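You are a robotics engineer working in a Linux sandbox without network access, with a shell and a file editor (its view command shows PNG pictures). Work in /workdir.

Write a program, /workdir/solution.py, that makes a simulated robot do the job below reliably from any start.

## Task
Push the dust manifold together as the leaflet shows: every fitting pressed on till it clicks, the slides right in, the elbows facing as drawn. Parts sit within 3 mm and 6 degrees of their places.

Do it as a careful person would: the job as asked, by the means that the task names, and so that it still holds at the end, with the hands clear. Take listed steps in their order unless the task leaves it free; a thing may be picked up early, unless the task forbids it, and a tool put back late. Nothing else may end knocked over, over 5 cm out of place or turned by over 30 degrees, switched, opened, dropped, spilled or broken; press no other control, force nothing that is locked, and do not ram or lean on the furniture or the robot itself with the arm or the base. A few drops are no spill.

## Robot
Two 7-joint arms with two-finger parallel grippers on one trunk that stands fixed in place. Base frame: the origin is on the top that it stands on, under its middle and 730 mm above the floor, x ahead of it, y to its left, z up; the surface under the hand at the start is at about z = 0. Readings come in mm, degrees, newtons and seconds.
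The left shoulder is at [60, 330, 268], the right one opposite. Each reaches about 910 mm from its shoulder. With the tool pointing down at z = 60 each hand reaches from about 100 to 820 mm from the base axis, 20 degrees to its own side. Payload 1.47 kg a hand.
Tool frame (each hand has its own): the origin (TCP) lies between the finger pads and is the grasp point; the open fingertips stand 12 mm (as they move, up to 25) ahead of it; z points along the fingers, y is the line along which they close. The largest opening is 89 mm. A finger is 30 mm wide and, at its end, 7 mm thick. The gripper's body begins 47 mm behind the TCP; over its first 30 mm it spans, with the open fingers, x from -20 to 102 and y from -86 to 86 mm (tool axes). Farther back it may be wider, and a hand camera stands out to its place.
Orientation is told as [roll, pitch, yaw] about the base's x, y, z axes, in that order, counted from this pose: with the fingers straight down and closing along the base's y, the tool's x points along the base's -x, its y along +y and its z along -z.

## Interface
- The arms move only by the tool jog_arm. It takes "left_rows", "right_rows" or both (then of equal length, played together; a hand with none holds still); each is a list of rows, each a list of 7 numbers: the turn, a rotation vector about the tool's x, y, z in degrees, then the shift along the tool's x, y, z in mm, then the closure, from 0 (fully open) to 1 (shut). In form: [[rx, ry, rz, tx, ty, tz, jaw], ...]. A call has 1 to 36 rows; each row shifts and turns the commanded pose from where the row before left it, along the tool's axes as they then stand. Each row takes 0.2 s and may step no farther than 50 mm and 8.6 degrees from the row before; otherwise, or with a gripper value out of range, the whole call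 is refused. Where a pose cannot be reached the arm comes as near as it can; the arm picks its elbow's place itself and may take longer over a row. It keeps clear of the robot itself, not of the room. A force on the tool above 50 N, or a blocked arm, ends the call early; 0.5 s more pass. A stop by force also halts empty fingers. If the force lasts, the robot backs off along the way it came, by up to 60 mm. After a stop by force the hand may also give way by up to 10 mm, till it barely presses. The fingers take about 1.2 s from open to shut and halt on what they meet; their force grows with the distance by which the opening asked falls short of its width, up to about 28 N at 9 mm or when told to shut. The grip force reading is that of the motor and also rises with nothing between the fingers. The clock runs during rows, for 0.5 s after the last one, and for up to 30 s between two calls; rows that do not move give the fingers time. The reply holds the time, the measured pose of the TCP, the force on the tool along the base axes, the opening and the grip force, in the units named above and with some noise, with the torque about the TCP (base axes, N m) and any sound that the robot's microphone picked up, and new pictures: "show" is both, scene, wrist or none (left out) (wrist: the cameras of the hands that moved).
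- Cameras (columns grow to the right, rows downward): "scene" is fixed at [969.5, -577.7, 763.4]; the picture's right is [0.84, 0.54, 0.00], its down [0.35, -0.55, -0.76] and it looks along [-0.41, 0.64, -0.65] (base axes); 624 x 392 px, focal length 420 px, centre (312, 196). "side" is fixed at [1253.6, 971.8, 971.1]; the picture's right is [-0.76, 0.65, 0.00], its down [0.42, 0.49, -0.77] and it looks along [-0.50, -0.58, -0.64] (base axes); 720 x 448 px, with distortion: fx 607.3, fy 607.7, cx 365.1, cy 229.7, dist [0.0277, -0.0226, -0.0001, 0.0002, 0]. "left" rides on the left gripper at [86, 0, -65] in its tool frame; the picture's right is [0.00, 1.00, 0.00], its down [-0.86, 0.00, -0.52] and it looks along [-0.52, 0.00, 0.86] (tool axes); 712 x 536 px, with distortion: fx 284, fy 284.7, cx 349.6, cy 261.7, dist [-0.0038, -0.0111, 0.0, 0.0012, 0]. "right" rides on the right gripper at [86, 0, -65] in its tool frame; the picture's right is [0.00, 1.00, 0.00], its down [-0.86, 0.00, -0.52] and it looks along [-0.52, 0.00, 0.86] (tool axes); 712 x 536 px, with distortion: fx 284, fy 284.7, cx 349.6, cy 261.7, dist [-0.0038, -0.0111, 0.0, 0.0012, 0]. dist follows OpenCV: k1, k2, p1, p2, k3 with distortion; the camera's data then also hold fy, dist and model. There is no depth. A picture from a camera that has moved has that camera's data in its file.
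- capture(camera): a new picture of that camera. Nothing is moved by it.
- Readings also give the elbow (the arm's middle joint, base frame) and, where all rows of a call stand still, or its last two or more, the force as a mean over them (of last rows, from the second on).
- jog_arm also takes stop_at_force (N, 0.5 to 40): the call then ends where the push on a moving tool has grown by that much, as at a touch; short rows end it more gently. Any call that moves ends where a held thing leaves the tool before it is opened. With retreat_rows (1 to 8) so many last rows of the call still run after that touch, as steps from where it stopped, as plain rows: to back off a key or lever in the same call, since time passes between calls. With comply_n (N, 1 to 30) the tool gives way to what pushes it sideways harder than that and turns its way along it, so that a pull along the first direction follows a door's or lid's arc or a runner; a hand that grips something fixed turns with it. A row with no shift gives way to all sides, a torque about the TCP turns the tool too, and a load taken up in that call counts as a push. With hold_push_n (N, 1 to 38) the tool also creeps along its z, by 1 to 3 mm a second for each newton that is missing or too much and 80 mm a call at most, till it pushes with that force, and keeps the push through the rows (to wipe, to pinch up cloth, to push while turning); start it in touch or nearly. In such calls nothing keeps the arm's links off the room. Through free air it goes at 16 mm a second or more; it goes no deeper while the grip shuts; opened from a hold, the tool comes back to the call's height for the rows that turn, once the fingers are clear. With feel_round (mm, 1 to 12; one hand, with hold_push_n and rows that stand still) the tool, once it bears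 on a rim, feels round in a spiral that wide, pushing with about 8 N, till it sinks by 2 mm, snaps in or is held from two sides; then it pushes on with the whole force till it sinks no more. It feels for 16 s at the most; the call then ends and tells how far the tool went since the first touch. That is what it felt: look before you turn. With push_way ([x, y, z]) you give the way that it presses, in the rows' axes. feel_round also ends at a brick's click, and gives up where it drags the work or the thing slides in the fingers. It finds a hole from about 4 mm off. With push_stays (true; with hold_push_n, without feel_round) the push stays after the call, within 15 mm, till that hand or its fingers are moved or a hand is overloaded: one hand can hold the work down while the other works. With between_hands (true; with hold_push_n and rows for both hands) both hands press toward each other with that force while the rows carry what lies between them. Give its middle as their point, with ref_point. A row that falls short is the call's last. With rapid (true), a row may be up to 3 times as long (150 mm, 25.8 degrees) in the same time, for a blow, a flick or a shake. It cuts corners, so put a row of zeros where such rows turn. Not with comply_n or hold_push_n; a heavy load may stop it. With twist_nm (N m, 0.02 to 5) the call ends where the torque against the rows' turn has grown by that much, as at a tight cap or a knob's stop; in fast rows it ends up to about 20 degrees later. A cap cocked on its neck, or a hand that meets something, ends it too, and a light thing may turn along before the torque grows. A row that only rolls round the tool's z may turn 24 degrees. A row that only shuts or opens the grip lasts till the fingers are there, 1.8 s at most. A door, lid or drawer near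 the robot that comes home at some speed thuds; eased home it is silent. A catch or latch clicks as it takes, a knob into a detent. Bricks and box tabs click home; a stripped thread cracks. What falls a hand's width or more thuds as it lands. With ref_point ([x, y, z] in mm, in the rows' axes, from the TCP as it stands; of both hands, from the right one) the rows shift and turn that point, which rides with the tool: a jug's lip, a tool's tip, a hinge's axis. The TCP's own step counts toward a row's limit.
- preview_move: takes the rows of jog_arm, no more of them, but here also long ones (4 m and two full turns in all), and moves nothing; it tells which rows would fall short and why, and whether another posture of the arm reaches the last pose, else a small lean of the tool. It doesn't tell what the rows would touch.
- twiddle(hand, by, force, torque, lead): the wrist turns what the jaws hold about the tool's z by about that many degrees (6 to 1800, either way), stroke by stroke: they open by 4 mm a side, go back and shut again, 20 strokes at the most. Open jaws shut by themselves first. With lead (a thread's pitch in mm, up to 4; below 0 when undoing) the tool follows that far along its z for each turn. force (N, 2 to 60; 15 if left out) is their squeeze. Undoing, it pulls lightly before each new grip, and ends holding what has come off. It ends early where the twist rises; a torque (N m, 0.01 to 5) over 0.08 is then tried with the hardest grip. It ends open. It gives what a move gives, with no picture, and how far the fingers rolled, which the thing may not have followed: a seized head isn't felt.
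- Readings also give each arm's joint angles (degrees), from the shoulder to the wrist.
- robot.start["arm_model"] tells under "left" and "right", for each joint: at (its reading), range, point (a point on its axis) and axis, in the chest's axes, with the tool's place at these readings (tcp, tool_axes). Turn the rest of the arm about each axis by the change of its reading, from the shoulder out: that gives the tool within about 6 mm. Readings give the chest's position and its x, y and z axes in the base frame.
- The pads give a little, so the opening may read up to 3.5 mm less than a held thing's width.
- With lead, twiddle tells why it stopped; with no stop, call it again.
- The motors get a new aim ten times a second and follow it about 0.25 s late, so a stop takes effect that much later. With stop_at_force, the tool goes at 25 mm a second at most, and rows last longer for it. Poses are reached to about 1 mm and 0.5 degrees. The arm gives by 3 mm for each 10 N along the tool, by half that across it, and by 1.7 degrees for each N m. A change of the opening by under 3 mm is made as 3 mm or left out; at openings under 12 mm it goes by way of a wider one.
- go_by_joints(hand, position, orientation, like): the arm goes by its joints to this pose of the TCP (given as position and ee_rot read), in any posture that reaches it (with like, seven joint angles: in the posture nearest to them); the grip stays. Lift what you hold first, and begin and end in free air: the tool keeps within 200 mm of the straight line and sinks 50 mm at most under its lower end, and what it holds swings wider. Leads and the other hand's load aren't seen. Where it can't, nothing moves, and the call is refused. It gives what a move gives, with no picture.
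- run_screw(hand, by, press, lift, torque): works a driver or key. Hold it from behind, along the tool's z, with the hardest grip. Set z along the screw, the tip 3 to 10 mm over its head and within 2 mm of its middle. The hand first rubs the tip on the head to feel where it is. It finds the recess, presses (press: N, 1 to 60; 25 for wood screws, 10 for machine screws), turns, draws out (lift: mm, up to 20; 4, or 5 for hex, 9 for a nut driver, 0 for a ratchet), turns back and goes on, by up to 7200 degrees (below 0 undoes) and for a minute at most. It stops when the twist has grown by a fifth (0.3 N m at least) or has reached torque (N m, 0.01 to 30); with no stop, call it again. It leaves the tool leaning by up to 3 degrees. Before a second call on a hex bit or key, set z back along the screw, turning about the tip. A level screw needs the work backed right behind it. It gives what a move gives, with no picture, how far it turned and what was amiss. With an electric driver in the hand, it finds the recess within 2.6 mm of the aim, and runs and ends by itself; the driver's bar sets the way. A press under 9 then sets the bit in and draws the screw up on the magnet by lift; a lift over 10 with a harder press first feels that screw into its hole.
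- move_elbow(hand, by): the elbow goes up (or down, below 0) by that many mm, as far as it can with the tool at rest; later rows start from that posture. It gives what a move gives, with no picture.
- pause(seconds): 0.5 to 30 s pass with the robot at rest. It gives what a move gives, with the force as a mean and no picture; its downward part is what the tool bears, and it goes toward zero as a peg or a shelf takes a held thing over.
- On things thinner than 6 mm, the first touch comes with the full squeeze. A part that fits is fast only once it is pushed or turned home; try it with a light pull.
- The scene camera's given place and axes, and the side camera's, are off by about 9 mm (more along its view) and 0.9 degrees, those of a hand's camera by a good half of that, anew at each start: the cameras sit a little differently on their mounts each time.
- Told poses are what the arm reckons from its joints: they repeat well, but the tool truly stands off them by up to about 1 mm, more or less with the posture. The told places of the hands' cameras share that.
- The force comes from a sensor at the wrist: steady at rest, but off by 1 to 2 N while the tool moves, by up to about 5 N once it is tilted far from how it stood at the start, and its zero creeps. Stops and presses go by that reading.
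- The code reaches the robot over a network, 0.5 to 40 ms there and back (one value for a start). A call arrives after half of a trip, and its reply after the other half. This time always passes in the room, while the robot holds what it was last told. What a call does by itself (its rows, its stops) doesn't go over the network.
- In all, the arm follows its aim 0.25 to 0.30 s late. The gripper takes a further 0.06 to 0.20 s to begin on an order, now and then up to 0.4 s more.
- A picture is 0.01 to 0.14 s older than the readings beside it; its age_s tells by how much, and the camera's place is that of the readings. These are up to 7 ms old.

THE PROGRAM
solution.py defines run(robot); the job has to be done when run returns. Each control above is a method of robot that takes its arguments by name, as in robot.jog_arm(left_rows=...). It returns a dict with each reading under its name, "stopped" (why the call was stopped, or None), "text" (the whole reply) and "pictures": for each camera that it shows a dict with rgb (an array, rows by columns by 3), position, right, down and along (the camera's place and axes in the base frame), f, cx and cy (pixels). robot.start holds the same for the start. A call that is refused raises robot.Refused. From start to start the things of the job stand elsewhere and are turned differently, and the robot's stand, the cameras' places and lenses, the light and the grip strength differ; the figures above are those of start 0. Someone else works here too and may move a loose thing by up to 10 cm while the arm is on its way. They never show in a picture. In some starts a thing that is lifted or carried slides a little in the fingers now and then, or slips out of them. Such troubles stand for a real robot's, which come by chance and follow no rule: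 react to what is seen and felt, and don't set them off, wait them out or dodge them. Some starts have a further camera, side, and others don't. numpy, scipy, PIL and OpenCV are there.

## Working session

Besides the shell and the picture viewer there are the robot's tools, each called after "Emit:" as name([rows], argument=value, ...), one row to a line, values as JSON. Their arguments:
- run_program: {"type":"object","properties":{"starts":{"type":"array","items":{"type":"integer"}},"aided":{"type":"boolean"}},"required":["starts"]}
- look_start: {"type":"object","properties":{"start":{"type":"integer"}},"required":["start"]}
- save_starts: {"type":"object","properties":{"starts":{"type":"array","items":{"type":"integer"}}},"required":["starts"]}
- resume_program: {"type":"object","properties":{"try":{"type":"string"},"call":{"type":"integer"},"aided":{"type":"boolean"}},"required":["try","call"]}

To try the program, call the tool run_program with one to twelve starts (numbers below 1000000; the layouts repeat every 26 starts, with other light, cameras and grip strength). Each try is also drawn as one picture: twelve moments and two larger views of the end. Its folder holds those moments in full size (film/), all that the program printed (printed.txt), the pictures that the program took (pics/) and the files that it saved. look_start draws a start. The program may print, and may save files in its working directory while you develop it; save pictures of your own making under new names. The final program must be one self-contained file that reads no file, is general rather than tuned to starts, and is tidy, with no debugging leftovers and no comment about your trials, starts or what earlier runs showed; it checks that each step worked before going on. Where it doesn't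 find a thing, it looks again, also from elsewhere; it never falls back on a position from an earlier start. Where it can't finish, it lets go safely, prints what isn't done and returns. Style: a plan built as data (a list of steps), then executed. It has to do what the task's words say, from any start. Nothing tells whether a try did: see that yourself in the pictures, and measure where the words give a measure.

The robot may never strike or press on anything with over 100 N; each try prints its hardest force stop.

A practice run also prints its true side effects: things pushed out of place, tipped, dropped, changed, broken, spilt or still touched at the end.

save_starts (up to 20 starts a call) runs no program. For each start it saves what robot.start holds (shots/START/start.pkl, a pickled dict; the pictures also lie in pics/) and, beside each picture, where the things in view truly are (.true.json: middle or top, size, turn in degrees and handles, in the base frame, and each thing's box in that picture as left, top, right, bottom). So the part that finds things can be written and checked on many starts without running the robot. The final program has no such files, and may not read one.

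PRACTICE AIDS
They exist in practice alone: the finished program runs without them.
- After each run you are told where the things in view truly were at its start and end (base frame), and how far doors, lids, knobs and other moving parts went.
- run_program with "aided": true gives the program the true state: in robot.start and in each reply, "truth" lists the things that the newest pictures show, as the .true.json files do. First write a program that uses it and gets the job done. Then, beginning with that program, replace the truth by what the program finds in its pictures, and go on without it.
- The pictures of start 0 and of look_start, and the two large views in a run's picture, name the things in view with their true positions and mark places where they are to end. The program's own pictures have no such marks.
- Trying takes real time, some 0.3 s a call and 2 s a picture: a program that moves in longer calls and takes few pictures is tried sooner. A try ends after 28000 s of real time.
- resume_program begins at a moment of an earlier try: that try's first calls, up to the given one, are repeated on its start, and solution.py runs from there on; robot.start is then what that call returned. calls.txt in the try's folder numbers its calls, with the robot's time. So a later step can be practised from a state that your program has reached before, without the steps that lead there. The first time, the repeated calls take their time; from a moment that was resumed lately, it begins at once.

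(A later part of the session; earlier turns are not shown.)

```bash
cd /workdir && cat src/a_geometry.py src/c_things.py src/d_body.py
```

```text
"""Assembles the dust manifold.

Lengths are in mm and angles in degrees; a pose is a 4 x 4 matrix. Every part has its origin in the
middle of its underside and z up as it sits in the finished manifold. The chamber's front, with the
labels, is its -y side.
"""
from collections import Counter
from contextlib import suppress
from copy import copy
from dataclasses import dataclass, field, replace
from functools import cache, cached_property
from itertools import combinations, combinations_with_replacement, compress, groupby, product

import cv2
import numpy as np
from scipy.sparse.csgraph import dijkstra
from scipy.spatial import ConvexHull, cKDTree
from scipy.spatial.distance import cdist
from scipy.spatial.transform import Rotation

X, Y, Z = np.eye(3)


# ---------------------------------------------------------------- poses

def unit(v):
    v = np.asarray(v, float)
    return v / np.maximum(np.linalg.norm(v, axis=-1, keepdims=True), 1e-9)


def turn(rotvec):
    return Rotation.from_rotvec(rotvec, degrees=True).as_matrix()


def rotvec_of(rotation):
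    return Rotation.from_matrix(rotation).as_rotvec(degrees=True)


def pose(place=(0, 0, 0), rotation=np.eye(3)):
    """One pose, or a stack of them from stacks of places and rotations."""
    place, rotation = np.asarray(place, float), np.asarray(rotation, float)
    out = np.zeros(np.broadcast_shapes(place.shape[:-1], rotation.shape[:-2]) + (4, 4))
    out[..., :3, :3], out[..., :3, 3], out[..., 3, 3] = rotation, place, 1
    return out


def inverse(frame):
    back = np.swapaxes(frame[..., :3, :3], -1, -2)
    return pose(-(back @ frame[..., :3, 3:])[..., 0], back)


def carry(frame, points):
    """Points given in a frame (or in each of a stack of frames), as seen from outside it."""
    points = np.asarray(points, float)
    if points.ndim == 1:
        return frame[..., :3, :3] @ points + frame[..., :3, 3]
    return points @ np.swapaxes(frame[..., :3, :3], -1, -2) + frame[..., None, :3, 3]


def shifted(frame, by):
    return pose(by) @ frame


def turned_about(point, rotvec):
    rotation = turn(rotvec)
    return pose(point - rotation @ point, rotation)


def swing(source, target):
    """The shortest rotation that takes one direction to another."""
    axis = np.cross(source, target)
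    angle = np.degrees(np.arctan2(np.linalg.norm(axis), np.dot(source, target)))
    return turn(unit(axis + 1e-7 * np.cross(source, [.3, .8, .5])) * angle)


def angle_between(a, b):
    return np.degrees(np.arccos(np.clip(np.sum(unit(a) * unit(b), axis=-1), -1, 1)))


def level(azimuth):
    """The level direction at an azimuth."""
    azimuth = np.radians(azimuth)
    return np.stack([np.cos(azimuth), np.sin(azimuth), 0 * azimuth], -1)


def azimuth_of(v):
    return np.degrees(np.arctan2(v[..., 1], v[..., 0]))


def spread(count):
    """Directions spread evenly over the sphere."""
    z = 1 - (2 * np.arange(count) + 1) / count
    return level(137.508 * np.arange(count)) * np.sqrt(1 - z * z)[:, None] + z[:, None] * Z


def between(start, end, spacing):
    """Points evenly spaced between two points, without these."""
    start, end = np.asarray(start, float), np.asarray(end, float)
    count = max(1, int(np.linalg.norm(end - start) / spacing + .47))
    return start + (end - start) * ((np.arange(count) + .5) / count)[:, None]


def evenly(rows, count):
    """So many rows taken evenly from an array."""
    return rows[((np.arange(count) + .5) * len(rows) / max(count, 1)).astype(int)]


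# ---------------------------------------------------------------- the things on the bench

# How strongly a fit resists each shift and turn away from the pose that it starts from.
FREE, LEVEL = (.02, .02, .02, .01, .01, .01), (.02, .02, 1e9, 1e9, 1e9, .02)
KNOWN, STEADY = (10, 10, 10, 6, 6, 6), (8, 8, 8, 120, 120, 120)

# The chamber's ports as x, y and pipe radius, and the heights at which things sit on them.
PORTS = {"red": (-100, -42, 20), "yellow": (5, -42, 16), "blue": (105, -42, 12.5),
         "cap": (-50, 52, 18), "adaptor": (60, 52, 22.5)}
DECK, FLANGE, STUB, SOCKET, PLATE_TOP, SLOT = 55, 63, 14, 15, 29, (19.6, 24.1)
RISER_LENGTHS = {"red": 84, "yellow": 69, "blue": 54}
ELBOW_FACINGS = {"red": 180, "yellow": -90, "blue": 0}
SIZES = {"red": "large", "yellow": "medium", "blue": "small"}


@dataclass(eq=False)
class Thing:
    name: str
    shape: Shape
    pose: np.ndarray = None
    stiffness: tuple = LEVEL
    in_shadow: bool = False

    @property
    def middle(self):
        return carry(self.pose, self.shape.middle)


@dataclass(eq=False)
class Part(Thing):
    """A loose part. Its seat is its pose on its mate, or else on the chamber; sits is its pose on the chamber once it is on.

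    Sides tells how many turns about z look alike, 0 for all. Its crown is where the fingertips can bear on it
    from above, and its leads are other poses that it may have.
    """
    stiffness: tuple = FREE
    kind: str = ""
    colour: str = ""
    radius: float = 0.0
    sides: int = 1
    mate: str = ""
    seat: np.ndarray = None
    handles: tuple = ()
    crown: "Handle" = None
    leads: list = field(default_factory=list)
    sits: np.ndarray = None

    @property
    def fitted(self):
        return self.sits is not None

    @property
    def is_round(self):
        return self.sides == 0


@dataclass
class Handle:
    """A place where a part can be pinched, along any of some directions."""
    centre: tuple
    width: float
    directions: np.ndarray
    cost: float = 0.0


def outline(half_x, half_y, z):
    return [(-half_x, -half_y, z), (half_x, -half_y, z), (half_x, half_y, z), (-half_x, half_y, z), (-half_x, -half_y, z)]


def socket(radius, paint):
    """The inside and the outside of a socket, from its floor round its lip."""
    return [(radius + 1, STUB, paint), (radius + 1.3, 0, paint), (radius + 3.35, 0, paint)]


def chamber_shape():
    box = Block((-150, -90, 0), (150, 90, DECK), ("any", "any", "wood"), lines=[outline(149.6, 89.6, DECK)])
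    flange, top = FLANGE - .6, FLANGE + STUB - .2
    return Shape(box, *(Tube([(0, DECK, None), (r + 5.8, DECK, "dark"), (r + 5.8, flange, "dark"), (r - .25, flange, "white"),
                              (r - .25, top, "white"), (r - 3, top, "any"), (r - 3, flange, None), (0, flange, None)], (x, y, 0))
                        for x, y, r in PORTS.values()))


def leaflet_shape():
    lines = [[(-210, 0, 0), (210, 0, 0), (210, 0, 305), (-210, 0, 305), (-210, 0, 0)]]
    lines += [[(-201, 0, z), (201, 0, z)] for z in (145, 279)] + [[(x, 0, 9), (x, 0, 279)] for x in (-100, 0, 100)]
    return Shape(Block((-210, 0, 0), (210, 3, 305), "paper", lines=lines, frame=pose(rotation=turn(-30 * X)), spacing=6),
                 Block((-210, 0, 0), (210, 193, 2), "paper", spacing=6,
                       lines=[[(-210, 0, 2), (-210, 193, 2), (210, 193, 2), (210, 0, 2)]]))


def board_shape():
    return Shape(Block((-125, -155, 0), (125, 155, 9), ("any", "any", "grey"), lines=[outline(125, 155, 9)]))


def pegs_shape():
    return Shape(*(Tube([(0, 9, None), (r, 9, "any"), (r, 22, "peg"), (0, 22, None)], (x, y, 0))
                   for x, y, r in ((60, 0, 14.5), (-60, -40, 10.5), (60, -100, 7))))


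def cap_shape():
    return Shape(Tube([(0, STUB, "green"), *socket(17.5, "green"), (20.85, 20, "green"), (0, 20, None)]))


def adaptor_shape():
    return Shape(Tube([*socket(22, "dark"), (25.35, SOCKET, "dark"), (22, 18.6, "dark"), (17.3, 43.3, "dark"),
                       (16.4, 66, "dark"), (14.6, 66, "dark"), (14.6, 43.3, None), (19.5, STUB, None)]))


def gate_shape(r, paint):
    stub, bore, top = r - .25, r - 3.4, PLATE_TOP + STUB
    return Shape(Tube([*socket(r, paint), (r + 3.35, 14.4, None), (stub, 14.4, None), (stub, 28.8, paint), (stub, top, paint),
                       (bore, top, paint), (bore, 28.8, None), (bore, STUB, None)]),
                 Block((-r - 8, -r - 8.1, 14.4), (r + 8, r + 8.1, 28.8), paint, bore=bore))


def slide_shape(r, paint):
    side, end = r + 2.25, r + 17.2
    edges = [[(-side, -end, 4.2), (side, -end, 4.2), (side, end - 4, 4.2), (side - 2, end, 2.6), (2 - side, end, 2.6),
              (-side, end - 4, 4.2), (-side, -end, 4.2)], [(-side, end - 4, 4.2), (side, end - 4, 4.2)]]
    return Shape(Block((-side, -end, 0), (side, end, 4.2), "any", lines=edges),
                 Block((-6.6, 1.2 - end, 4.2), (6.6, 16.3 - end, 21.5), paint))


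def riser_shape(r, length, paint):
    return Shape(Tube([*socket(r, "white"), (r + 3.45, 15.4, "white"), (r + .1, 19.2, "white"), (r + .1, 22.6, paint),
                       (r + .1, 31.8, "white"), (r + .1, length + .1, "white"), (r - 2.7, length + .1, "any"),
                       (r - 2.7, 32, None), (r - 2.7, STUB, None)]))


def elbow_shape(r):
    ring = 19.1 + (r + 3) * np.pi / 2
    return Shape(Tube([*socket(r, "grey"), (r + 3.35, 15.2, "grey"), (r, 19.1, "grey"), (r, ring - .1, "dark"),
                       (r + 1.6, ring - .1, "dark"), (r + 1.6, ring + 11.9, "dark"), (r - 3, ring + 11.9, "dark"),
                       (r - 3, ring, None), (r - 3, STUB, None)], bend=(19.1, r + 3)))


def all_parts():
    """The loose parts by name."""
    def port(name):
        return pose((*PORTS[name][:2], FLANGE))

    round_z = level(np.arange(0, 180, 15))
    parts = [Part("cap", cap_shape(), kind="cap", colour="green", sides=0, seat=port("cap"),
                  handles=[Handle(12 * Z, 42.5, [Y])], crown=Handle(20 * Z, 14, [Y])),
             Part("adaptor", adaptor_shape(), kind="adaptor", colour="dark", sides=0, seat=port("adaptor"),
                  handles=[Handle(55 * Z, 35.5, [Y]), Handle(8 * Z, 52, [Y], 1)], crown=Handle(66 * Z, 22, [Y]))]
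    for colour, size in SIZES.items():
        r, length = PORTS[colour][2], RISER_LENGTHS[colour]
        gate, riser = f"{colour} gate", f"{size} riser"
        knob, mouth, bend_top = (0, -r - 8.5, 14), (r + 9, 0, r + 22), (-3, 0, 19 + np.sqrt((r + 4) * (3 * r + 2)))
        parts += [
            Part(gate, gate_shape(r, colour), kind="gate", colour=colour, radius=r, sides=4, seat=port(colour),
                 handles=[Handle(22 * Z, 2 * r + 16, [X, Y]), Handle(36 * Z, 2 * r, round_z[::2], .5)],
                 crown=Handle((PLATE_TOP + STUB) * Z, 2 * r - 11, round_z)),
            Part(f"{colour} slide", slide_shape(r, colour), kind="slide", colour=colour, radius=r,
                 mate=gate, seat=pose((0, -13, 19.7)),
                 handles=[Handle(knob, 14, [X]), Handle(knob, 15.5, [Y], .3), Handle((0, -r - 9, 2), 2 * r + 4, [X], 3)],
                 crown=Handle((0, 2, 1), 2 * r + 48, [Y])),
            Part(riser, riser_shape(r, length, colour), kind="riser", colour=colour, radius=r, sides=0,
                 mate=gate, seat=pose(PLATE_TOP * Z),
                 handles=[Handle((length - 15) * Z, 2 * r, [Y]), Handle((length / 2 + 6) * Z, 2 * r, [Y]),
                          Handle(8 * Z, 2 * r + 7, [Y], 1.5)],
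                 crown=Handle(length * Z, 2 * r - 11, [Y])),
            Part(f"{size} elbow", elbow_shape(r), kind="elbow", colour="dark", radius=r,
                 mate=riser, seat=pose((length - STUB) * Z, turn(ELBOW_FACINGS[colour] * Z)),
                 handles=[Handle(8 * Z, 2 * r + 7, round_z), Handle((5.75, 0, 19), 2 * r + 18.5, [X], .5),
                          Handle(mouth, 2 * r + 3, round_z @ turn(90 * Y), 1.6)],
                 crown=Handle(bend_top, 0, [X]))]
    return {part.name: part for part in parts}


# ---------------------------------------------------------------- the robot's body

WIDEST = 89.0
NO_BALLS = np.zeros((0, 4))
TOOL_DOWN = np.diag([-1.0, 1.0, -1.0])
HAND_CAMERA = pose((86, 0, -65), np.array([[0, 1, 0], [-.8549, 0, -.5189], [-.5189, 0, .8549]]).T)


def balls_at(centres, radius):
    """Balls are rows of x, y, z and radius."""
    centres = np.asarray(centres, float)
    return np.concatenate([centres, np.broadcast_to(radius, centres.shape[:-1])[..., None]], -1)


def balls_in(low, high, radius):
    """Balls that fill a box and bulge a little over its faces."""
    inset = .8 * radius
    grid = [np.linspace(a + inset, b - inset, 1 + int(np.ceil((b - a - 2 * inset) / (2 * radius))))
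            for a, b in zip(low, high)]
    return balls_at(list(product(*grid)), radius)


def carry_balls(frame, balls):
    return balls_at(carry(frame, balls[:, :3]), balls[:, 3])


def gap_between(these, those):
    """The least gap between two sets of balls; the first may be a stack of sets."""
    apart = cdist(these[..., :3].reshape(-1, 3), those[:, :3]) - those[:, 3]
    return (apart.min(1).reshape(these.shape[:-1]) - these[..., 3]).min(-1)


def cut_by_balls(points, eye, balls):
    """Whether one of the balls lies between each of the points and the eye."""
    offsets, lengths = balls[:, :3] - eye, np.linalg.norm(points - eye, axis=1)
    along = unit(points - eye) @ offsets.T
    return np.any((np.sum(offsets ** 2, axis=1) - along ** 2 < balls[:, 3] ** 2) & (along > 0) & (along < lengths[:, None]), axis=1)


def fingertip(opening):
    """How far the fingertips stand ahead of the TCP."""
    return np.sqrt(55 ** 2 - (opening / 2 - 9) ** 2) - 30


PAD = np.vstack([balls_in((-15, 0, -12), (15, 7, 0), 2.2), balls_in((-15, 0, -40), (15, 7, -12), 4.38),
                 balls_in((-9, 7, -48), (9, 15, -10), 5)])
PALM = np.vstack([balls_in((-24, -53, -80), (24, 53, -48), 11), balls_in((-35, -53, -160), (35, 53, -80), 24),
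                  balls_at(between((30, 0, -126), (84, 0, -90), 14), 12),
                  balls_at([(94, 0, -83), (-46, 0, -92), (-46, 0, -111), (0, 0, -175)], [25, 21, 21, 52])])


@cache
def gripper_balls(opening):
    """The gripper in the tool's frame."""
    root = np.array([0, opening / 2, fingertip(opening)])
    hinge, knuckle = root + (0, 10, -47), root + (0, 38, -79)
    links = np.vstack([between(hinge, knuckle, 8), [knuckle], between(knuckle, (0, 35, -91), 14),
                       between(hinge, (0, 20, -76), 14) + 6 * X, between(hinge, (0, 20, -76), 14) - 6 * X])
    finger = np.vstack([PAD + [*root, 0], balls_at(links, 10)])
    return np.vstack([finger, finger * [1, -1, 1, 1], PALM])


def rough_gripper_balls(opening):
    """A few large balls that hold the gripper."""
    side, tip = opening / 2, fingertip(opening)
    half = np.array([(0, side + 5, tip - 11, 20), (0, side + 8, tip - 38, 22), (0, side + 30, tip - 75, 25),
                     (0, 28, -72, 37), (0, 25, -120, 48)])
    middle = [(94, 0, -83, 26), (60, 0, -108, 22), (-42, 0, -101, 30), (0, 0, -170, 55)]
    return np.vstack([half, half * [1, -1, 1, 1], middle])


def mast_balls():
    """The camera mast that stands between the arms."""
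    return np.vstack([balls_at([(-10, 0, 20), (0, 0, 65), (-50, 0, 75), (-95, 0, 75)], 54),
                      balls_at(between((-20, 0, 100), (-190, 0, 900), 30), 36)])


class Linkage:
    """One arm's kinematics. Postures are stacks of seven joint angles."""
    COUNTS, GIRTHS = [5, 1, 2, 7, 2, 3], [55, 66, 60, 52, 50, 50]

    def __init__(self, model, chest):
        self.rest, self.limits = np.array(model["at"]), np.array(model["range"]).T + [[4], [-4]]
        self.points, self.axes = carry(chest, model["point"]), unit(model["axis"]) @ chest[:3, :3].T
        self.tool = chest @ pose(model["tcp"], Rotation.from_matrix(np.transpose(model["tool_axes"])).as_matrix())
        self.twists = np.zeros((7, 4, 4))
        self.twists[:, :3, :3] = np.cross(np.eye(3), self.axes[:, None])
        self.twists[:, :3, 3] = np.cross(self.points, self.axes)
        self.limits[1, 3] = 147
        self.shoulder = self.points[0]
        self.column = balls_at(between(self.shoulder * [1, 1, 0], self.shoulder, 30), 58)
        low, high = (-140, -45, -80, 15, -170, -60, 0), (140, 100, 80, 145, 170, 170, 0)
        self.samples = np.random.default_rng(0).uniform(low, high, (40000, 7))
        self.sample_tools = self.forward(self.samples)[0]
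        self.finder = cKDTree(self.bearing(self.sample_tools))

    @staticmethod
    def bearing(tools):
        return np.hstack([tools[:, :3, 3] - 247 * tools[:, :3, 2], 200 * tools[:, :3, 2]])

    def forward(self, postures):
        """The tool's pose, and a point and the axis of each joint."""
        angles = np.radians(postures - self.rest)[..., None, None]
        turns = np.eye(4) + np.sin(angles) * self.twists + (1 - np.cos(angles)) * (self.twists @ self.twists)
        for i in range(1, 7):
            turns[..., i, :, :] = turns[..., i - 1, :, :] @ turns[..., i, :, :]
        points = (turns[..., :3, :3] @ self.points[..., None])[..., 0] + turns[..., :3, 3]
        return turns[..., 6, :, :] @ self.tool, points, (turns[..., :3, :3] @ self.axes[..., None])[..., 0]

    def solve(self, targets, postures, rounds=14):
        """The postures near the given ones that put the tool at the targets, and which of them get there."""
        for _ in range(rounds):
            tools, points, axes = self.forward(postures)
            miss = np.hstack([(targets[..., :3, 3] - tools[:, :3, 3]) / 5,
                              rotvec_of(targets[..., :3, :3] @ np.swapaxes(tools[:, :3, :3], 1, 2))])
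            rates = np.dstack([np.cross(axes, tools[:, None, :3, 3] - points) * np.radians(1 / 5), axes])
            step = (rates @ np.linalg.solve(np.swapaxes(rates, 1, 2) @ rates + 1e-3 * np.eye(6), miss[..., None]))[..., 0]
            postures = np.clip(postures + step / np.maximum(1, abs(step).max(1, keepdims=True) / 25), *self.limits)
        return postures, np.linalg.norm(miss, axis=1) < .1

    def guesses(self, targets, count):
        """For each target, so many sampled postures that come near it."""
        nearest = self.finder.query(self.bearing(targets), count)[1]
        roll = np.swapaxes(self.sample_tools[nearest, :3, :3], -1, -2) @ targets[:, None, :3, :3]
        postures = self.samples[nearest]
        postures[..., 6] = azimuth_of(roll[..., 0]) * np.sign(self.axes[6] @ self.tool[:3, 2])
        return postures

    def strain(self, postures):
        """Grows with a twisted, stretched or nearly singular posture, and near the ends of the joints."""
        slack = np.minimum(postures - self.limits[0], self.limits[1] - postures)
        return (np.maximum(15 - slack, 0).sum(-1) / 8 + abs(postures[..., 2]) / 60 + abs(postures[..., 4]) / 120
                + np.maximum(30 - abs(postures[..., 5]), 0) / 10 + np.maximum(-20 - postures[..., 1], 0) / 10
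                + np.maximum(55 - postures[..., 3], 0) / 12)

    def balls(self, postures):
        """The tool's pose, and the moving links as balls."""
        tools, points, axes = self.forward(postures)
        shoulder, upper, elbow, wrist, flange = (points[..., i, :] for i in (1, 2, 3, 5, 6))
        forearm = wrist + .75 * np.sum((elbow - wrist) * axes[..., 4, :], -1, keepdims=True) * axes[..., 4, :]
        chain = np.stack([shoulder, upper, elbow, forearm, wrist, flange - 97 * tools[..., :3, 2], flange], -2)
        links = [balls_at(chain[..., i, :] * (1 - part) + chain[..., i + 1, :] * part, self.GIRTHS[i])
                 for i, count in enumerate(self.COUNTS) for part in np.arange(count) / count]
        inward = -81 * np.sign(self.shoulder[1]) * axes[..., 1, :]
        housings = [shoulder + inward + part * (upper - shoulder) for part in (0, .2, .4)]
        housings += [joint + aside * axes[..., i, :] for i, joint in ((3, elbow), (5, wrist), (5, .7 * wrist + .3 * forearm))
                     for aside in (-45, 45)]
        return tools, np.stack([balls_at(centre, 52) for centre in housings] + links, -2)


class Obstacles:
    """Everything below a floor, and a cloud of points on the things that stand above it."""

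    def __init__(self, things, floor=0.0):
        points = np.vstack([floor * Z] + [carry(thing.pose, thing.shape.cloud) for thing in things])
        self.floor, self.tree = floor, cKDTree(points[points[:, 2] >= floor], balanced_tree=False, compact_nodes=False)

    def gap(self, balls, enough=30.0):
        """The least gap to a set of balls, or to each of a stack of sets, as far as it is under enough."""
        radii = balls.reshape(-1, *balls.shape[-2:])[0, :, 3]
        gaps = np.minimum(balls[..., 2] - radii - self.floor, enough)
        for group in (radii <= 5, (radii > 5) & (radii <= 26), radii > 26):
            if group.any():
                apart = self.tree.query(balls[..., group, :3], distance_upper_bound=radii[group].max() + enough)[0]
                gaps[..., group] = np.minimum(gaps[..., group], apart - radii[group])
        return gaps.min(-1)
```

```bash
cd /workdir && cat src/e_arm.py
```

```text
# ---------------------------------------------------------------- moving the arms

class Halt(Exception):
    """What was under way cannot go on as planned."""


class Rig:
    """The robot, its latest readings and what it has to keep clear of."""

    def __init__(self, robot):
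        self.robot, self.reading, self.clicks = robot, robot.start, 0
        self.obstacles = Obstacles([])
        self.arms = [Arm(self, "left"), Arm(self, "right")]

    def look(self, camera):
        picture = self.robot.capture(camera=camera.name)["pictures"][camera.name]
        return View(picture, camera, np.vstack([mast_balls()] + [arm.outline() for arm in self.arms]))

    def call(self, control, **arguments):
        try:
            self.reading = getattr(self.robot, control)(**arguments)
        except self.robot.Refused as refusal:
            raise Halt(f"{control} was refused: {refusal}") from None
        self.clicks += any(sound in str(self.reading.get("heard")) for sound in ("snap", "click"))
        return self.reading["stopped"]


class Arm:
    """One arm. Its load is what it carries, as balls in the tool's frame; its claim is room that it is about to need."""
    MARGIN = 22.0

    def __init__(self, rig, side):
        self.rig, self.side = rig, side
        chest = pose(rig.reading["chest position"], np.transpose(rig.reading["chest axes"]))
        self.linkage = Linkage(rig.reading["arm_model"][side], chest)
        self.aim, self.jaw = self.tool, 0.0
        self.load, self.claim = NO_BALLS, NO_BALLS
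        self.camera = Camera(side)
        self.parked = False

    def read(self, name):
        return np.array(self.rig.reading[f"{self.side}_{name}"], float)

    @property
    def tool(self):
        return pose(self.read("position"), Rotation.from_euler("xyz", self.read("ee_rot"), True).as_matrix() @ TOOL_DOWN)

    @property
    def posture(self):
        return self.read("joint angles")

    @property
    def opening(self):
        return float(np.clip(self.read("opening"), 0, WIDEST))

    @property
    def force(self):
        return self.read("wrist_force")

    @property
    def other(self):
        return next(arm for arm in self.rig.arms if arm is not self)

    def hand_balls(self):
        return np.vstack([rough_gripper_balls(self.opening), self.load])

    def balls(self, posture=None):
        tool, links = self.linkage.balls(self.posture if posture is None else posture)
        return np.vstack([self.linkage.column, links, carry_balls(tool, self.hand_balls()), self.claim])

    def outline(self):
        """The arm as it stands, in balls fine enough to tell what it hides."""
        links = self.linkage.balls(self.posture)[1]
        return np.vstack([self.linkage.column, links, carry_balls(self.tool, gripper_balls(self.opening))])

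    def clearance(self, postures, hand, others=None, touching=False):
        """The least gap in each posture between the arm, with these balls as its hand, and everything else.

        With touching, the hand need only keep clear of the robot.
        """
        tools, links = self.linkage.balls(postures)
        hand = carry_balls(tools, hand)
        moving = np.concatenate([links, hand], 1)
        fixed = np.vstack([mast_balls(), self.other.linkage.column if others is None else others])
        apart = np.linalg.norm(hand[:, :, None, :3] - links[:, None, 9:17, :3], axis=-1)
        return np.min([4 * self.rig.obstacles.gap(links[:, :3]), self.rig.obstacles.gap((links if touching else moving)[:, 3:]),
                       gap_between(moving, fixed), gap_between(np.concatenate([links[:, -5:], hand], 1), self.linkage.column),
                       (apart - hand[:, :, None, 3] - links[:, None, 9:17, 3]).min((1, 2))], 0)

    def postures_for(self, targets, hand, others=None, least=4.0, tries=6, touching=False):
        """For each target the least strained clear posture and its cost, which is infinite if there is none."""
        guesses = self.linkage.guesses(targets, tries)
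        guesses[:, 0, :6] = self.posture[:6]
        postures, reached = self.linkage.solve(np.repeat(targets, tries, 0), guesses.reshape(-1, 7))
        costs = np.full(len(postures), np.inf)
        if reached.any():
            gaps = self.clearance(postures[reached], hand, others, touching)
            costs[reached] = np.where(gaps < least, np.inf, self.linkage.strain(postures[reached]) - gaps / 30 + 1)
        costs = (costs + self.travel(postures, self.posture) / 250).reshape(-1, tries)
        best = np.arange(len(targets)), costs.argmin(1)
        return postures.reshape(-1, tries, 7)[best], costs[best]

    @staticmethod
    def travel(a, b):
        return np.linalg.norm((a - b) * [1, 1, .8, .8, .5, .5, .3], axis=-1)

    def way_to(self, goal):
        """A short chain of postures from here to the goal whose straight joins are all clear."""
        start, hand, others = self.posture, self.hand_balls(), self.other.balls()
        ends = np.stack([start, goal])
        end_gaps = self.clearance(ends, hand, others)

        def clear(postures):
            wanted = (end_gaps - 2 + .8 * self.travel(postures[:, None], ends)).min(1)
            return self.clearance(postures, hand, others) > np.minimum(wanted, self.MARGIN)

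        def joined(a, b):
            steps = a + (b - a) * np.linspace(0, 1, 3 + int(self.travel(a, b) / 1.5))[1:-1, None]
            return clear(steps[::5]).all() and clear(steps).all()

        if joined(start, goal):
            return [goal]
        chance = np.random.default_rng(0)
        rises = np.array([40, 80, 130, 200])[:, None, None] * Z
        raised = self.linkage.solve(shifted(self.linkage.forward(ends)[0], rises).reshape(-1, 4, 4), np.tile(ends, (4, 1)))[0]
        for count, scatter in ((12, 0), (150, 12), (400, 30)):
            nodes = start + (goal - start) * np.clip(chance.uniform(-.3, 1.3, (count, 1)), 0, 1)
            nodes += (chance.normal(0, scatter, (count, 7)) - [0, scatter, 0, 0, 0, 0, 0]) * chance.uniform(.3, 1.3, (count, 1))
            nodes = np.clip(np.vstack([raised, (raised[::2] + raised[1::2]) / 2, nodes]), *self.linkage.limits)
            nodes = np.vstack([ends, nodes[clear(nodes) & (nodes[:, 1] > -60)]])
            lengths, checked = self.travel(nodes[:, None], nodes) + 12, set()
            for _ in range(count + 30):
                before = dijkstra(lengths, indices=1, return_predecessors=True)[1]
                chain = [0]
                while before[chain[-1]] >= 0:
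                    chain.append(before[chain[-1]])
                for a, b in zip(chain, chain[1:]):
                    if (a, b) not in checked and not joined(nodes[a], nodes[b]):
                        lengths[a, b] = lengths[b, a] = 0
                        break
                    checked.add((a, b))
                else:
                    if len(chain) > 1:
                        return list(nodes[chain[1:]])
        raise Halt(f"the {self.side} arm finds no clear way")

    def hops(self, start, end):
        """A straight join cut into pieces over which the tool stays near its chord."""
        places = self.linkage.forward(np.linspace(start, end, 13))[0][:, :3, 3]
        bulge = np.linalg.norm(places - np.linspace(places[0], places[-1], 13), axis=1).max()
        if bulge < 130 and places[:, 2].min() > places[[0, -1], 2].min() - 30:
            return [end]
        return self.hops(start, (start + end) / 2) + self.hops((start + end) / 2, end)

    def go(self, target, posture=None):
        """Goes through free air to a pose of the tool."""
        if posture is None:
            (posture,), (cost,) = self.postures_for(target[None], self.hand_balls(), self.other.balls(), tries=16)
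            if cost == np.inf:
                raise Halt(f"the {self.side} arm has no posture for its goal")
        if abs(posture - self.posture).max() < .3:
            return
        way = [self.posture] + self.way_to(posture)
        self.parked = False
        hops = [hop for start, end in zip(way, way[1:]) for hop in self.hops(start, end)]
        for hop in hops:
            self.hop(target if hop is hops[-1] else self.linkage.forward(hop)[0], hop)

    def hop(self, tool, posture, splits=2):
        """One move by joints; where the robot refuses it, it is made in halves."""
        angles = Rotation.from_matrix(tool[:3, :3] @ TOOL_DOWN).as_euler("xyz", True)
        try:
            stopped = self.rig.call("go_by_joints", hand=self.side, position=tool[:3, 3].tolist(),
                                    orientation=angles.tolist(), like=posture.tolist())
        except Halt:
            if not splits:
                raise
            halfway = (self.posture + posture) / 2
            self.hop(self.linkage.forward(halfway)[0], halfway, splits - 1)
            return self.hop(tool, posture, splits - 1)
        self.aim = self.tool if stopped else tool
        if np.linalg.norm(self.tool[:3, 3] - tool[:3, 3]) > 8:
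            raise Halt(f"the {self.side} arm fell short: {stopped}")

    def go_to_posture(self, posture):
        self.go(self.linkage.forward(posture)[0], posture)

    def park(self):
        """Folds the arm away, as far to its own side as it can swing."""
        rests = np.array([(inward, -30, 0, 118, 0, 92, self.posture[6]) for inward in range(-60, 61, 10)], float)
        sweeps = np.linspace(self.posture, rests, 20).reshape(-1, 7)
        shoulders = self.rig.obstacles.gap(self.linkage.balls(sweeps)[1][:, :3]).reshape(20, -1)
        free = self.clearance(rests, self.hand_balls(), self.other.balls()) > self.MARGIN
        for rest in rests[free & (shoulders.min(0) >= np.minimum(shoulders[0], 8))]:
            if not self.parked:
                with suppress(Halt):
                    self.go_to_posture(rest)
                    self.parked = True

    def jog(self, rows, **options):
        return self.rig.call("jog_arm", **{f"{self.side}_rows": [[*map(float, row), self.jaw] for row in rows]}, **options)

    def move(self, target, step=14.0, **options):
        """Goes straight to a pose of the tool; tells why it stopped early, if it did."""
        change = inverse(self.aim) @ target
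        rotvec, shift = rotvec_of(change[:3, :3]), change[:3, 3]
        count = int(np.clip(np.ceil(max(np.linalg.norm(shift) / step, np.linalg.norm(rotvec) / 5)), 1, 36))
        rows = [[*rotvec / count, *turn(-rotvec * i / count) @ shift / count] for i in range(count)]
        stopped = self.jog(rows, **options)
        self.aim = self.tool if stopped or "comply_n" in options else target
        return stopped

    def follow(self, tools, force, step=3.0):
        """Goes through poses of the tool, making up at each for the arm's sag and friction; tells whether it met the force."""
        return any(self.move(tool @ inverse(self.tool) @ self.aim, step=step, stop_at_force=force) for tool in tools)

    def retreat(self, target):
        """Goes straight to a pose, on through light touches, and stops only where it is held back again and again."""
        return any(not self.move(target, step=5, stop_at_force=8) for _ in range(3))

    def ease(self, way, goal, force, zero, step):
        """Pushes along a direction step by step, yielding sideways, up to a click, so much force or the goal pose."""
        for _ in range(60):
            load = self.force - zero
            against = -load @ way
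            if self.rig.clicks or against > force or (goal - self.tool)[:3, 3] @ way < 0:
                break
            aside = load + against * way
            onward = np.clip(.3 * (force + 3 - against - np.linalg.norm(aside)), .5, step)
            self.move(shifted(self.aim, np.clip(.3 * aside, -1.5, 1.5) + onward * way), step=1.7)
        self.move(self.tool)

    def feel_along(self, shift, force, step=1.5):
        """Shifts the tool slowly until it meets so much force; tells whether it did."""
        return bool(self.move(shifted(self.aim, shift), step=step, stop_at_force=force))

    def open_to(self, opening):
        jaw = 1 - float(np.clip(opening, 0, WIDEST)) / WIDEST
        if jaw != self.jaw:
            self.jaw = jaw
            self.jog([np.zeros(6)])

    def press(self, way, force, **options):
        """Pushes along a direction with the tool otherwise at rest."""
        stopped = self.jog(np.zeros((5, 6)), hold_push_n=force, push_way=(self.tool[:3, :3].T @ way).tolist(), **options)
        self.aim = self.tool
        return stopped

    def look(self):
        return self.rig.look(self.camera)

    def look_round(self):
        """Pictures all round from where the hand is, with only its wrist turning."""
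        views = []
        for roll in sorted((-120, 0, 120), reverse=bool(self.posture[6] > 0)):
            with suppress(Halt):
                self.go_to_posture(np.append(self.posture[:6], roll))
                views.append(self.look())
        return views

    def look_at(self, target, directions, distance):
        return self.look() if self.aim_at(target, directions, distance) else None

    def aim_at(self, target, directions, distance):
        """Points the camera at a point along one of the directions, the first if it can; tells whether it got there."""
        gaze = HAND_CAMERA[:3, :3] @ unit([0, -.3, 1])
        rolls = np.arange(0, 360, 30)[:, None]
        rotations = np.vstack([turn(rolls * unit(d)) @ swing(gaze, unit(d)) for d in directions])
        tools = pose(target - rotations @ (distance * gaze + HAND_CAMERA[:3, 3]), rotations)
        postures, costs = self.postures_for(tools, self.hand_balls(), self.other.balls(), least=self.MARGIN, tries=4)
        costs += np.arange(len(tools)) // len(rolls) * .4 + self.travel(postures, self.posture) / 120
        for i in np.argsort(costs)[:3]:
            if costs[i] < np.inf:
                with suppress(Halt):
                    self.go(tools[i], postures[i])
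                    return True
        return False
```

```bash
cd /workdir && cat src/g_find.py src/h_bench.py
```

```text
# ---------------------------------------------------------------- finding things

CLOSING_IN = 3, 2.5, 2, 1.4, 1, .7


def grid(xs, ys, zs=(0,)):
    return np.stack(np.meshgrid(xs, ys, zs), -1).reshape(-1, 3).astype(float)


def yawed(rotations, step, span=360):
    """Each of the rotations, turned about the vertical in steps."""
    return (turn(np.arange(0, span, step)[:, None] * Z)[:, None] @ np.asarray(rotations)).reshape(-1, 3, 3)


def resting(shape, rotations, spots):
    """Poses in which the shape, turned each way, has its middle over each spot and its lowest point on it."""
    places = -rotations @ shape.middle
    places[:, 2] = -(rotations[:, 2] @ shape.hull.T).min(1)
    return pose(places + spots[:, None], rotations).reshape(-1, 4, 4)


def best_fits(thing, poses, views, others, slacks):
    """Copies of the thing fitted from each of the poses, with their support, the best first."""
    fits = []
    for start in poses:
        fit = replace(thing, pose=start)
        refine([fit], views, slacks, others, count=200)
        fits.append((support(fit, views, others, slacks[-1]), fit))
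    return sorted(fits, key=lambda pair: -pair[0])


def fits_of_large(thing, rotations, centre, reach, views, others, known=()):
    """The likeliest poses of a large thing within reach of a point on the bench, with those thought of before."""
    steps = np.arange(-reach // 60, reach // 60 + 1) * 60
    spots = grid(steps, steps)
    spots = spots[np.linalg.norm(spots, axis=1) < reach] + centre * (X + Y)
    shifts = grid(np.arange(-25, 26, 10), np.arange(-25, 26, 10))
    poses, scores = scan(thing.shape, resting(thing.shape, rotations, spots), shifts, views, 9)
    return best_fits(thing, [*known, *poses[distinct(thing.shape, poses, scores, 10, 25)]], views, others, (12, 8, 6, 4, 3))


def stances(part):
    """Orientations spread over all that look different."""
    if part.is_round:
        return np.stack([swing(Z, axis) for axis in np.vstack([Z, -Z, level(np.arange(0, 360, 10)), spread(260)])])
    tilts = np.stack([swing(up, Z) for up in np.vstack([np.eye(3), -np.eye(3), spread(120)])])
    return yawed(tilts[azimuth_of(tilts[:, 2]) % 360 < 360 / part.sides], 15)


def look_alikes(part):
    """A part's pose, and those with its ends swapped, which can be mistaken for it."""
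    flips = [X - Z] if part.kind == "elbow" else [X] if part.is_round else [X, Y]
    return [part.pose] + [part.pose @ turned_about(part.shape.middle, 180 * unit(axis)) for axis in flips]


def overlaps(a, b):
    """Whether two things, where they are thought to be, take up the same room."""
    if np.linalg.norm(a.middle - b.middle) > a.shape.radius + b.shape.radius:
        return False
    a, b = sorted((a, b), key=lambda thing: thing.shape.radius)
    apart = b.shape.tree.query(carry(inverse(b.pose) @ a.pose, evenly(a.shape.points, 150)), distance_upper_bound=4)[0]
    return np.isfinite(apart).mean() > .3


def views_of(point, views, others, count):
    """The views that show a point best, from directions that differ."""
    views = [view for view in views if view.sees(point[None], others)[0]]
    rays = unit([view.eye - point for view in views]).reshape(-1, 3)
    merits, chosen = np.array([min(view.scale_at(point), 1.6) * view.local(point)[2] / np.linalg.norm(view.eye - point)
                               for view in views]), []
    for _ in range(min(count, len(views))):
        chosen.append(merits.argmax())
        merits *= np.minimum(angle_between(rays, rays[chosen[-1]]) / 40, 1)
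    return [views[i] for i in dict.fromkeys(chosen)]


def votes(points, views, others=()):
    """For each paint and point, from 0 to 1, how far the views agree that the point has that paint."""
    sums, weights = np.zeros((len(PAINTS), len(points)), np.float32), np.full(len(points), .7)
    for view in views:
        seen = view.sees(points, others)
        columns, rows = np.round(view.project(points[seen])).astype(int).T
        weight = np.minimum((350 / np.linalg.norm(points[seen] - view.eye, axis=1)) ** 3, 1.5)
        sums[:, seen] += view.paints[:, rows, columns] * weight / 255
        weights[seen] += weight
    return sums / weights


def slot_shade(gate, views, others):
    """How much darker a gate is where its slot should be than above and below; nan where no view shows that side well."""
    face = carry(gate.pose, grid(np.linspace(-.8, .8, 9) * gate.radius, [-gate.radius - 8], (17, np.mean(SLOT), 26.7)))
    shades, weights = [], []
    for view in views:
        pixels = view.project(face).reshape(-1, 3, 2).astype(np.float32)
        seen = view.sees(face, others).reshape(-1, 3).all(1)
        along, up = unit(pixels[-1, 1] - pixels[0, 1]), pixels[4, 2] - pixels[4, 0]
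        height = abs(along[0] * up[1] - along[1] * up[0]) / 2
        if seen.sum() > 3 and height > 2.2 and angle_between(view.eye - gate.middle, -gate.pose[:3, 1]) < 72:
            light = np.log(cv2.remap(view.image, pixels, None, cv2.INTER_LINEAR).max(2) + .02)[seen]
            shades.append(2 * np.median(light[:, ::2].min(1) - light[:, 1]))
            weights.append(seen.sum() * height ** 2)
    return np.average(shades, weights=weights) if shades else np.nan


def slanted(azimuth, *choices):
    """Directions of view that lean from straight down by so many degrees, toward an azimuth changed by so many."""
    return [level(azimuth + change) * np.tan(np.radians(lean)) - Z for lean, change in choices]


SURE, FAIRLY_SURE, DOUBTFUL = .42, .33, .27
PLAIN, SHADED = .08, .2


class Bench:
    """What stands where, as far as the cameras have shown it."""

    def __init__(self, rig):
        self.rig = rig
        self.chamber, self.leaflet = Thing("chamber", chamber_shape()), Thing("leaflet", leaflet_shape())
        self.boards, self.pegs, self.last_seen = [], [], []
        self.parts = all_parts()

    @property
    def loose(self):
        return [part for part in self.parts.values() if part.pose is not None and not part.fitted]

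    def things(self, but=None):
        return [thing for thing in [self.chamber, self.leaflet, *self.pegs, *self.loose] if thing is not but]

    def solids(self, but=None):
        return self.things(but) + self.boards + self.last_seen

    def obstacles(self, but=None):
        return Obstacles(self.solids(but))

    def seat_of(self, part, chamber=None):
        """Where a part is to go. A slide follows its gate; the others stand upright, however their mates lean."""
        seat = self.parts[part.mate].sits @ part.seat if part.mate else part.seat
        return (chamber or self.chamber).pose @ (seat if part.kind == "slide" else pose(seat[:3, 3], part.seat[:3, :3]))

    def fix(self, part):
        """Makes a part a piece of the manifold."""
        part.sits = inverse(self.chamber.pose) @ part.pose
        if part.is_round:
            part.sits[:3, :3] = swing(Z, part.sits[:3, 2])
        self.chamber.shape = self.chamber.shape.joined(part.shape, part.sits)

    def balanced(self, views):
        views = [view for view in views if view]
        for view in views:
            view.balance([self.chamber, *self.boards])
        return views

    def nearest_arms(self, point):
        return sorted(self.rig.arms, key=lambda arm: np.linalg.norm(arm.linkage.shoulder - point))

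    def calibrate(self, camera, views, offsets):
        """Finds the chamber anew in one camera's views and by it how that camera sits; tells how sure that is."""
        views, trials = [view for view in views if view.camera is camera], [(.36, np.eye(4), self.chamber.pose)]
        for offset in offsets:
            camera.mount = pose(offset)
            fit = fits_of_large(self.chamber, yawed([np.eye(3)], 6), self.chamber.middle, 100, views, [])[0][1]
            refine([fit], views, (8, 6, 5, 4, 3, 3, 2, 2, 1.2, .8), calibrate=True)
            trials.append((support(fit, views, slack=1), camera.mount, fit.pose))
            if trials[-1][0] > .5:
                break
        sureness, camera.mount, self.chamber.pose = max(trials, key=lambda trial: trial[0])
        return sureness

    def find_leaflet_and_boards(self, views):
        near, known = self.chamber.middle, [] if self.leaflet.pose is None else [self.leaflet.pose]
        upright_or_fallen = yawed([np.eye(3), turn(-110.5 * X)], 5)
        self.leaflet.pose = fits_of_large(self.leaflet, upright_or_fallen, near, 420, views, [self.chamber], known)[0][1].pose
        known, self.boards = [board.pose for board in self.boards], []
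        for sureness, fit in fits_of_large(Thing("board", board_shape()), yawed([np.eye(3)], 6, 180), near, 560, views,
                                           [self.chamber, self.leaflet], known):
            if sureness > .25 and all(np.linalg.norm(fit.middle - board.middle) > 240 for board in self.boards):
                self.boards = (self.boards + [fit])[:2]

    def find_large_things(self, views, scene):
        self.chamber.pose = from_scene = fits_of_large(self.chamber, yawed([np.eye(3)], 6), 450 * X, 560, [scene], [])[0][1].pose
        for camera in dict.fromkeys(view.camera for view in views):
            self.calibrate(camera, views, [np.zeros(3)])
        scene.camera.mount = inverse(scene.told) @ self.chamber.pose @ inverse(from_scene) @ scene.told
        self.find_leaflet_and_boards(self.balanced(views + [scene]))

    def first_look(self):
        """Finds the large things while the arms stay where they are, since nothing is known yet of what is near them."""
        for arm in self.rig.arms:
            if arm.tool[2, 3] < 345:
                arm.move(shifted(arm.aim, (350 - arm.tool[2, 3]) * Z), step=30)
        views = [view for arm in self.rig.arms for view in arm.look_round()]
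        self.find_large_things(views, self.rig.look(Camera("scene")))
        self.rig.obstacles = Obstacles([self.leaflet], floor=95)
        return views

    def tour(self, turned=0):
        """Pictures of the chamber from both hands, and of each board and what lies round it from four sides."""
        views = []
        for arm in self.rig.arms:
            arm.other.park()
            for board in self.boards:
                if self.nearest_arms(board.middle)[0] is arm:
                    leans = (28, 0), (28, 25), (28, -25), (15, 0), (3, 0), (40, 180)
                    views += [arm.look_at(board.middle, slanted(azimuth_of(board.pose[:3, 0]) + turned + side, *leans), 330)
                              for side in (0, 90, 180, 270)]
            ahead = azimuth_of(self.chamber.middle - arm.linkage.shoulder) + turned / 2
            for side in (-110, 0, 110):
                leans = (25, 0), (25, 40), (25, -40), (45, 0), (50, -side / 2), (55, -side)
                views.append(arm.look_at(self.chamber.middle, slanted(ahead + side, *leans), 210))
        return self.balanced(views)

    def take_stock(self, views):
        """Works out from the views how the hands' cameras sit and where everything is."""
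        for camera in dict.fromkeys(view.camera for view in views):
            if self.calibrate(camera, views, np.vstack([np.zeros(3), 11 * spread(10)])) < .4:
                raise Halt(f"the {camera.name} camera cannot make out the chamber")
        refine([self.chamber], views, (2, 1.2, .8), calibrate=True)
        self.find_leaflet_and_boards(self.balanced(views))
        self.find_parts(self.parts.values(), self.balanced(views), self.chamber.middle, 800)
        refine([self.chamber, *self.boards, *self.loose], views, (1, .7, .6), self.things(), calibrate=True)
        pegs = [board.pose @ pose(rotation=turn(yaw * Z)) for board in self.boards for yaw in (0, 180)]
        self.pegs = [fit for _, fit in best_fits(Thing("pegs", pegs_shape()), pegs, views, self.things(), (1.5, 1))[:1]]

    def floor_at(self, points):
        """The height of the surface under points, leaving out the boards."""
        return DECK * np.all(abs(carry(inverse(self.chamber.pose), points)[..., :2]) < (150, 90), axis=-1)

    def free_spots(self, part, rotation):
        """Level places on the bench or a board where a part, so turned, can be put, and how much room there is round each."""
        feet = np.vstack([np.zeros(3)] + [arm.linkage.shoulder * (X + Y) for arm in self.rig.arms])
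        standing = np.vstack([feet] + [carry(thing.pose, thing.shape.hull) for thing in (self.chamber, *self.boards)])
        borders = ConvexHull(standing[:, :2]).equations
        spots = grid(np.arange(0, 900, 15), np.arange(-800, 800, 15))
        spots = spots[(spots[:, :2] @ borders[:, :2].T + borders[:, 2]).max(1) < -65]
        taken = np.vstack([carry(thing.pose, thing.shape.cloud[::5]) for thing in self.things(but=part)])
        room = np.minimum(cKDTree(taken[:, :2]).query(spots[:, :2])[0], cdist(spots, feet).min(1) - 110)
        reach = np.linalg.norm((part.shape.hull - part.shape.middle) @ rotation[:2].T, axis=1).max()
        for board in self.boards:
            beyond = (abs(carry(inverse(board.pose), spots)[:, :2]) - board.shape.high[:2]).max(1)
            spots[beyond < 0, 2], room[abs(beyond) < reach + 4] = board.shape.high[2], 0
        return spots[room > reach + 18], room[room > reach + 18] - reach

    def best_fit(self, part, poses, views, others):
        """The best supported fit of a part, from these poses, that doesn't reach into what it lies on."""
        fits = [(sureness, fit) for sureness, fit in best_fits(part, poses, views, others, CLOSING_IN)
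                if carry(fit.pose, part.shape.hull)[:, 2].min() > self.floor_at(fit.middle) - 4]
        return fits[0] if fits else (0.0, replace(part, pose=poses[0]))

    def fit_at(self, part, seed, views, others):
        """The best fit of a part whose own colour shows at the seed."""
        poses = resting(part.shape, stances(part), (seed * (X + Y) + self.floor_at(seed) * Z)[None])
        poses = shifted(poses, (seed - carry(poses, part.shape.painted(part.colour).mean(0))) * (X + Y))
        steps = np.arange(-20, 21, 5)
        poses, scores = scan(part.shape, poses, grid(steps, steps, (0, 9)), views[:4], 3.5)
        poses = poses[distinct(part.shape, poses, scores, 40, 4)]
        poses, scores = scan(part.shape, poses, grid(*[(-3, -1.5, 0, 1.5, 3)] * 3), views, 2.5)
        sureness, fit = self.best_fit(part, poses[distinct(part.shape, poses, scores, 6, 6)], views, others)
        return self.best_fit(part, look_alikes(fit), views, others) if sureness > .2 else (sureness, fit)

    def find_parts(self, parts, views, centre, reach, others=None):
        """Looks for parts in the views, within reach of a point. Each gets its leads, and the best of them as its pose."""
        missing, steps = list(parts), np.arange(-reach, reach + 1, 5)
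        others = others or [thing for thing in self.things() if thing not in missing]
        points = grid(steps, steps, (10, 18, 26, 34, 44, 56)) + centre * (X + Y)
        points[:, 2] += self.floor_at(points)
        points = points[votes(points, views)[[list(PAINTS).index(part.colour) for part in missing]].max(0) > .1]
        points = points[Obstacles(others).tree.query(points, distance_upper_bound=9)[0] > 9]
        evidence, fits = dict(zip(PAINTS, votes(points, views, [self.chamber, self.leaflet]))), []

        def accept(least):
            for sureness, fit, part in sorted(fits, key=lambda entry: -entry[0]):
                if sureness > least and part in missing and not any(overlaps(fit, other) for other in others):
                    part.pose = fit.pose
                    missing.remove(part), others.append(part)
                    apart = part.shape.tree.query(carry(inverse(part.pose), points), distance_upper_bound=12)[0]
                    evidence[part.colour][apart < 12] = 0

        for colour in dict.fromkeys(part.colour for part in parts):
            for _ in range(30):
                rivals = [part for part in missing if part.colour == colour]
                if not rivals or evidence[colour].max(initial=0) < .25:
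                    break
                seed = points[evidence[colour].argmax()]
                evidence[colour][np.linalg.norm((points - seed)[:, :2], axis=1) < 24] = 0
                best_views = views_of(seed, views, [self.chamber, self.leaflet], 6)
                fits += [(*self.fit_at(part, seed, best_views, others), part) for part in rivals if best_views]
                accept(.42)
        accept(.27)
        for sureness, fit, part in sorted(fits, key=lambda entry: -entry[0]):
            known = [lead.middle for lead in part.leads] + ([] if part in missing else [part.middle])
            if sureness > .2 and all(np.linalg.norm(fit.middle - place) > 60 for place in known):
                part.leads.append(fit)
        return [part for part in parts if part not in missing]

    def fit_near(self, part, views, others):
        """The best fit of a part that may have shifted and tipped a little from its pose."""
        tips = Rotation.from_rotvec(np.vstack([np.zeros(3)] + [angle * spread(angle ** 2 // 4) for angle in (8, 16, 24, 32)]), True)
        poses = pose(part.middle, tips.as_matrix()) @ pose(-part.middle) @ part.pose
        poses, scores = scan(part.shape, poses, grid(*[np.arange(-12, 13, 3)] * 3), views, 2.2)
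        poses = [part.pose, *poses[distinct(part.shape, poses, scores, 5, 3)]]
        return best_fits(replace(part, stiffness=FREE), poses, views, others, CLOSING_IN)[0]

    def follow_chamber(self, views, others):
        """Corrects the chamber's pose, also where it has been moved."""
        sureness, fit = best_fits(self.chamber, [self.chamber.pose], views, others, (5, 4, 3, 2, 1.4, 1))[0]
        if sureness < FAIRLY_SURE:
            far = fits_of_large(self.chamber, yawed([np.eye(3)], 6), self.chamber.middle, 160, views, others)[0][1]
            sureness, fit = best_fits(far, [far.pose, fit.pose], views, others, (3, 2, 1.4, 1))[0]
        if sureness < DOUBTFUL:
            raise Halt("the chamber cannot be made out")
        self.chamber.pose = fit.pose

    def manifold_in(self, views, part):
        """The manifold as the first view has it; the other views are shifted to agree, so that the arms' errors cancel out."""
        others, seen = [self.leaflet, part], []
        self.follow_chamber(views, others)
        for view in views:
            seen.append(replace(self.chamber, stiffness=STEADY))
            refine(seen[-1:], [view], (1.4, 1, .7, .5), others, count=900)
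            view.told = seen[0].pose @ inverse(seen[-1].pose) @ view.told
        return seen[0]

    def look_closely(self, point, azimuths, lean=35):
        """Pictures of a point from near by, toward each azimuth, by whichever arm gets there."""
        leans = [(lean, 0), (lean, 25), (lean, -25), (lean - 12, 0), (lean, 55), (lean, -55), (12, 0)]
        self.rig.obstacles, views = self.obstacles(), []
        for arm in self.nearest_arms(point):
            arm.other.park()
            for azimuth in azimuths[len(views):]:
                views += self.balanced([arm.look_at(point, slanted(azimuth, *leans), 195)
                                        or arm.look_at(point, slanted(azimuth, *leans, (50, 110), (50, -110)), 300)])
            if views:
                break
        return views

    def confirm(self, part):
        """Takes a close look where a part is thought to be; tells whether it is there, and corrects its pose."""
        ahead = azimuth_of(part.middle - self.nearest_arms(part.middle)[0].linkage.shoulder)
        views = self.look_closely(part.middle, [ahead - 55, ahead + 55])
        sureness, fit = self.best_fit(part, look_alikes(part), views, self.things(part)) if views else (0.0, part)
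        if sureness < SURE and views:
            views += self.look_closely(part.middle, [ahead + 180])
            guesses, found = [fit.pose, self.fit_near(part, views, self.things(part))[1].pose], replace(part, leads=[])
            if self.find_parts([found], views, part.middle, 150, self.things(part)):
                guesses += look_alikes(found)
            sureness, fit = self.best_fit(part, guesses, views, self.things(part))
        rivals = [other for other in self.loose if other is not part and overlaps(fit, other)]
        if sureness < FAIRLY_SURE or any(support(rival, views, self.things(part), .7) > sureness for rival in rivals):
            return False
        if overlaps(fit, self.leaflet) or overlaps(fit, self.chamber) and np.linalg.norm((self.seat_of(part) - fit.pose)[:3, 3]) > 20:
            return False
        part.pose = fit.pose
        self.follow_neighbours(part, views)
        return part.kind != "gate" or self.find_slot(part, views)

    def follow_neighbours(self, part, views):
        """Corrects the poses of the loose parts round one, which may have been nudged or moved."""
        astray = []
        for other in self.loose:
            if other is not part and np.linalg.norm(other.middle - part.middle) < 140:
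                seen = views_of(other.middle, views, [self.chamber, self.leaflet], 3)
                if len(seen) > 1:
                    sureness, fit = self.best_fit(other, [other.pose], seen, self.things(other))
                    if sureness > FAIRLY_SURE:
                        other.pose = fit.pose
                    else:
                        astray.append(other)
        if astray:
            self.find_parts(astray, views, part.middle, 220)

    def find_slot(self, gate, views):
        """Turns a gate's pose so that its slot is on the right side; tells whether the slot could be made out."""
        sides = [gate.pose @ pose(rotation=turn(90 * quarter * Z)) for quarter in range(4)]
        unvisited = [side for side in sides if abs(side[2, 1]) < .7]
        while True:
            shades = np.array([slot_shade(replace(gate, pose=side), views, self.things(gate)) for side in sides])
            plain = shades < PLAIN
            if np.nanmax(shades, initial=0) > SHADED or plain.sum() == 3:
                gate.pose = sides[np.nanargmax(shades) if np.nanmax(shades) > SHADED else plain.argmin()]
                return True
            unvisited = [side for side in unvisited if not any(side is other for other in compress(sides, plain))]
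            if not unvisited:
                return False
            views = views + self.look_closely(gate.middle, [azimuth_of(unvisited.pop()[:3, 1])], 50)

    def locate(self, part):
        """Makes sure of a part's pose; where it isn't as thought, follows other leads and then searches the bench anew."""
        if part.pose is not None:
            self.last_seen.append(replace(part))
        for search in range(3):
            if search:
                self.rig.obstacles, part.leads = Obstacles(self.things() + self.last_seen, floor=60), []
                self.find_parts([part], self.tour(turned=45 * search), self.chamber.middle, 800)
            for _ in range(4):
                if part.pose is not None and self.confirm(part):
                    self.last_seen = [ghost for ghost in self.last_seen if ghost.name != part.name]
                    return
                part.pose = part.leads.pop(0).pose if part.leads else None
        raise Halt(f"the {part.name} is nowhere to be seen")
```

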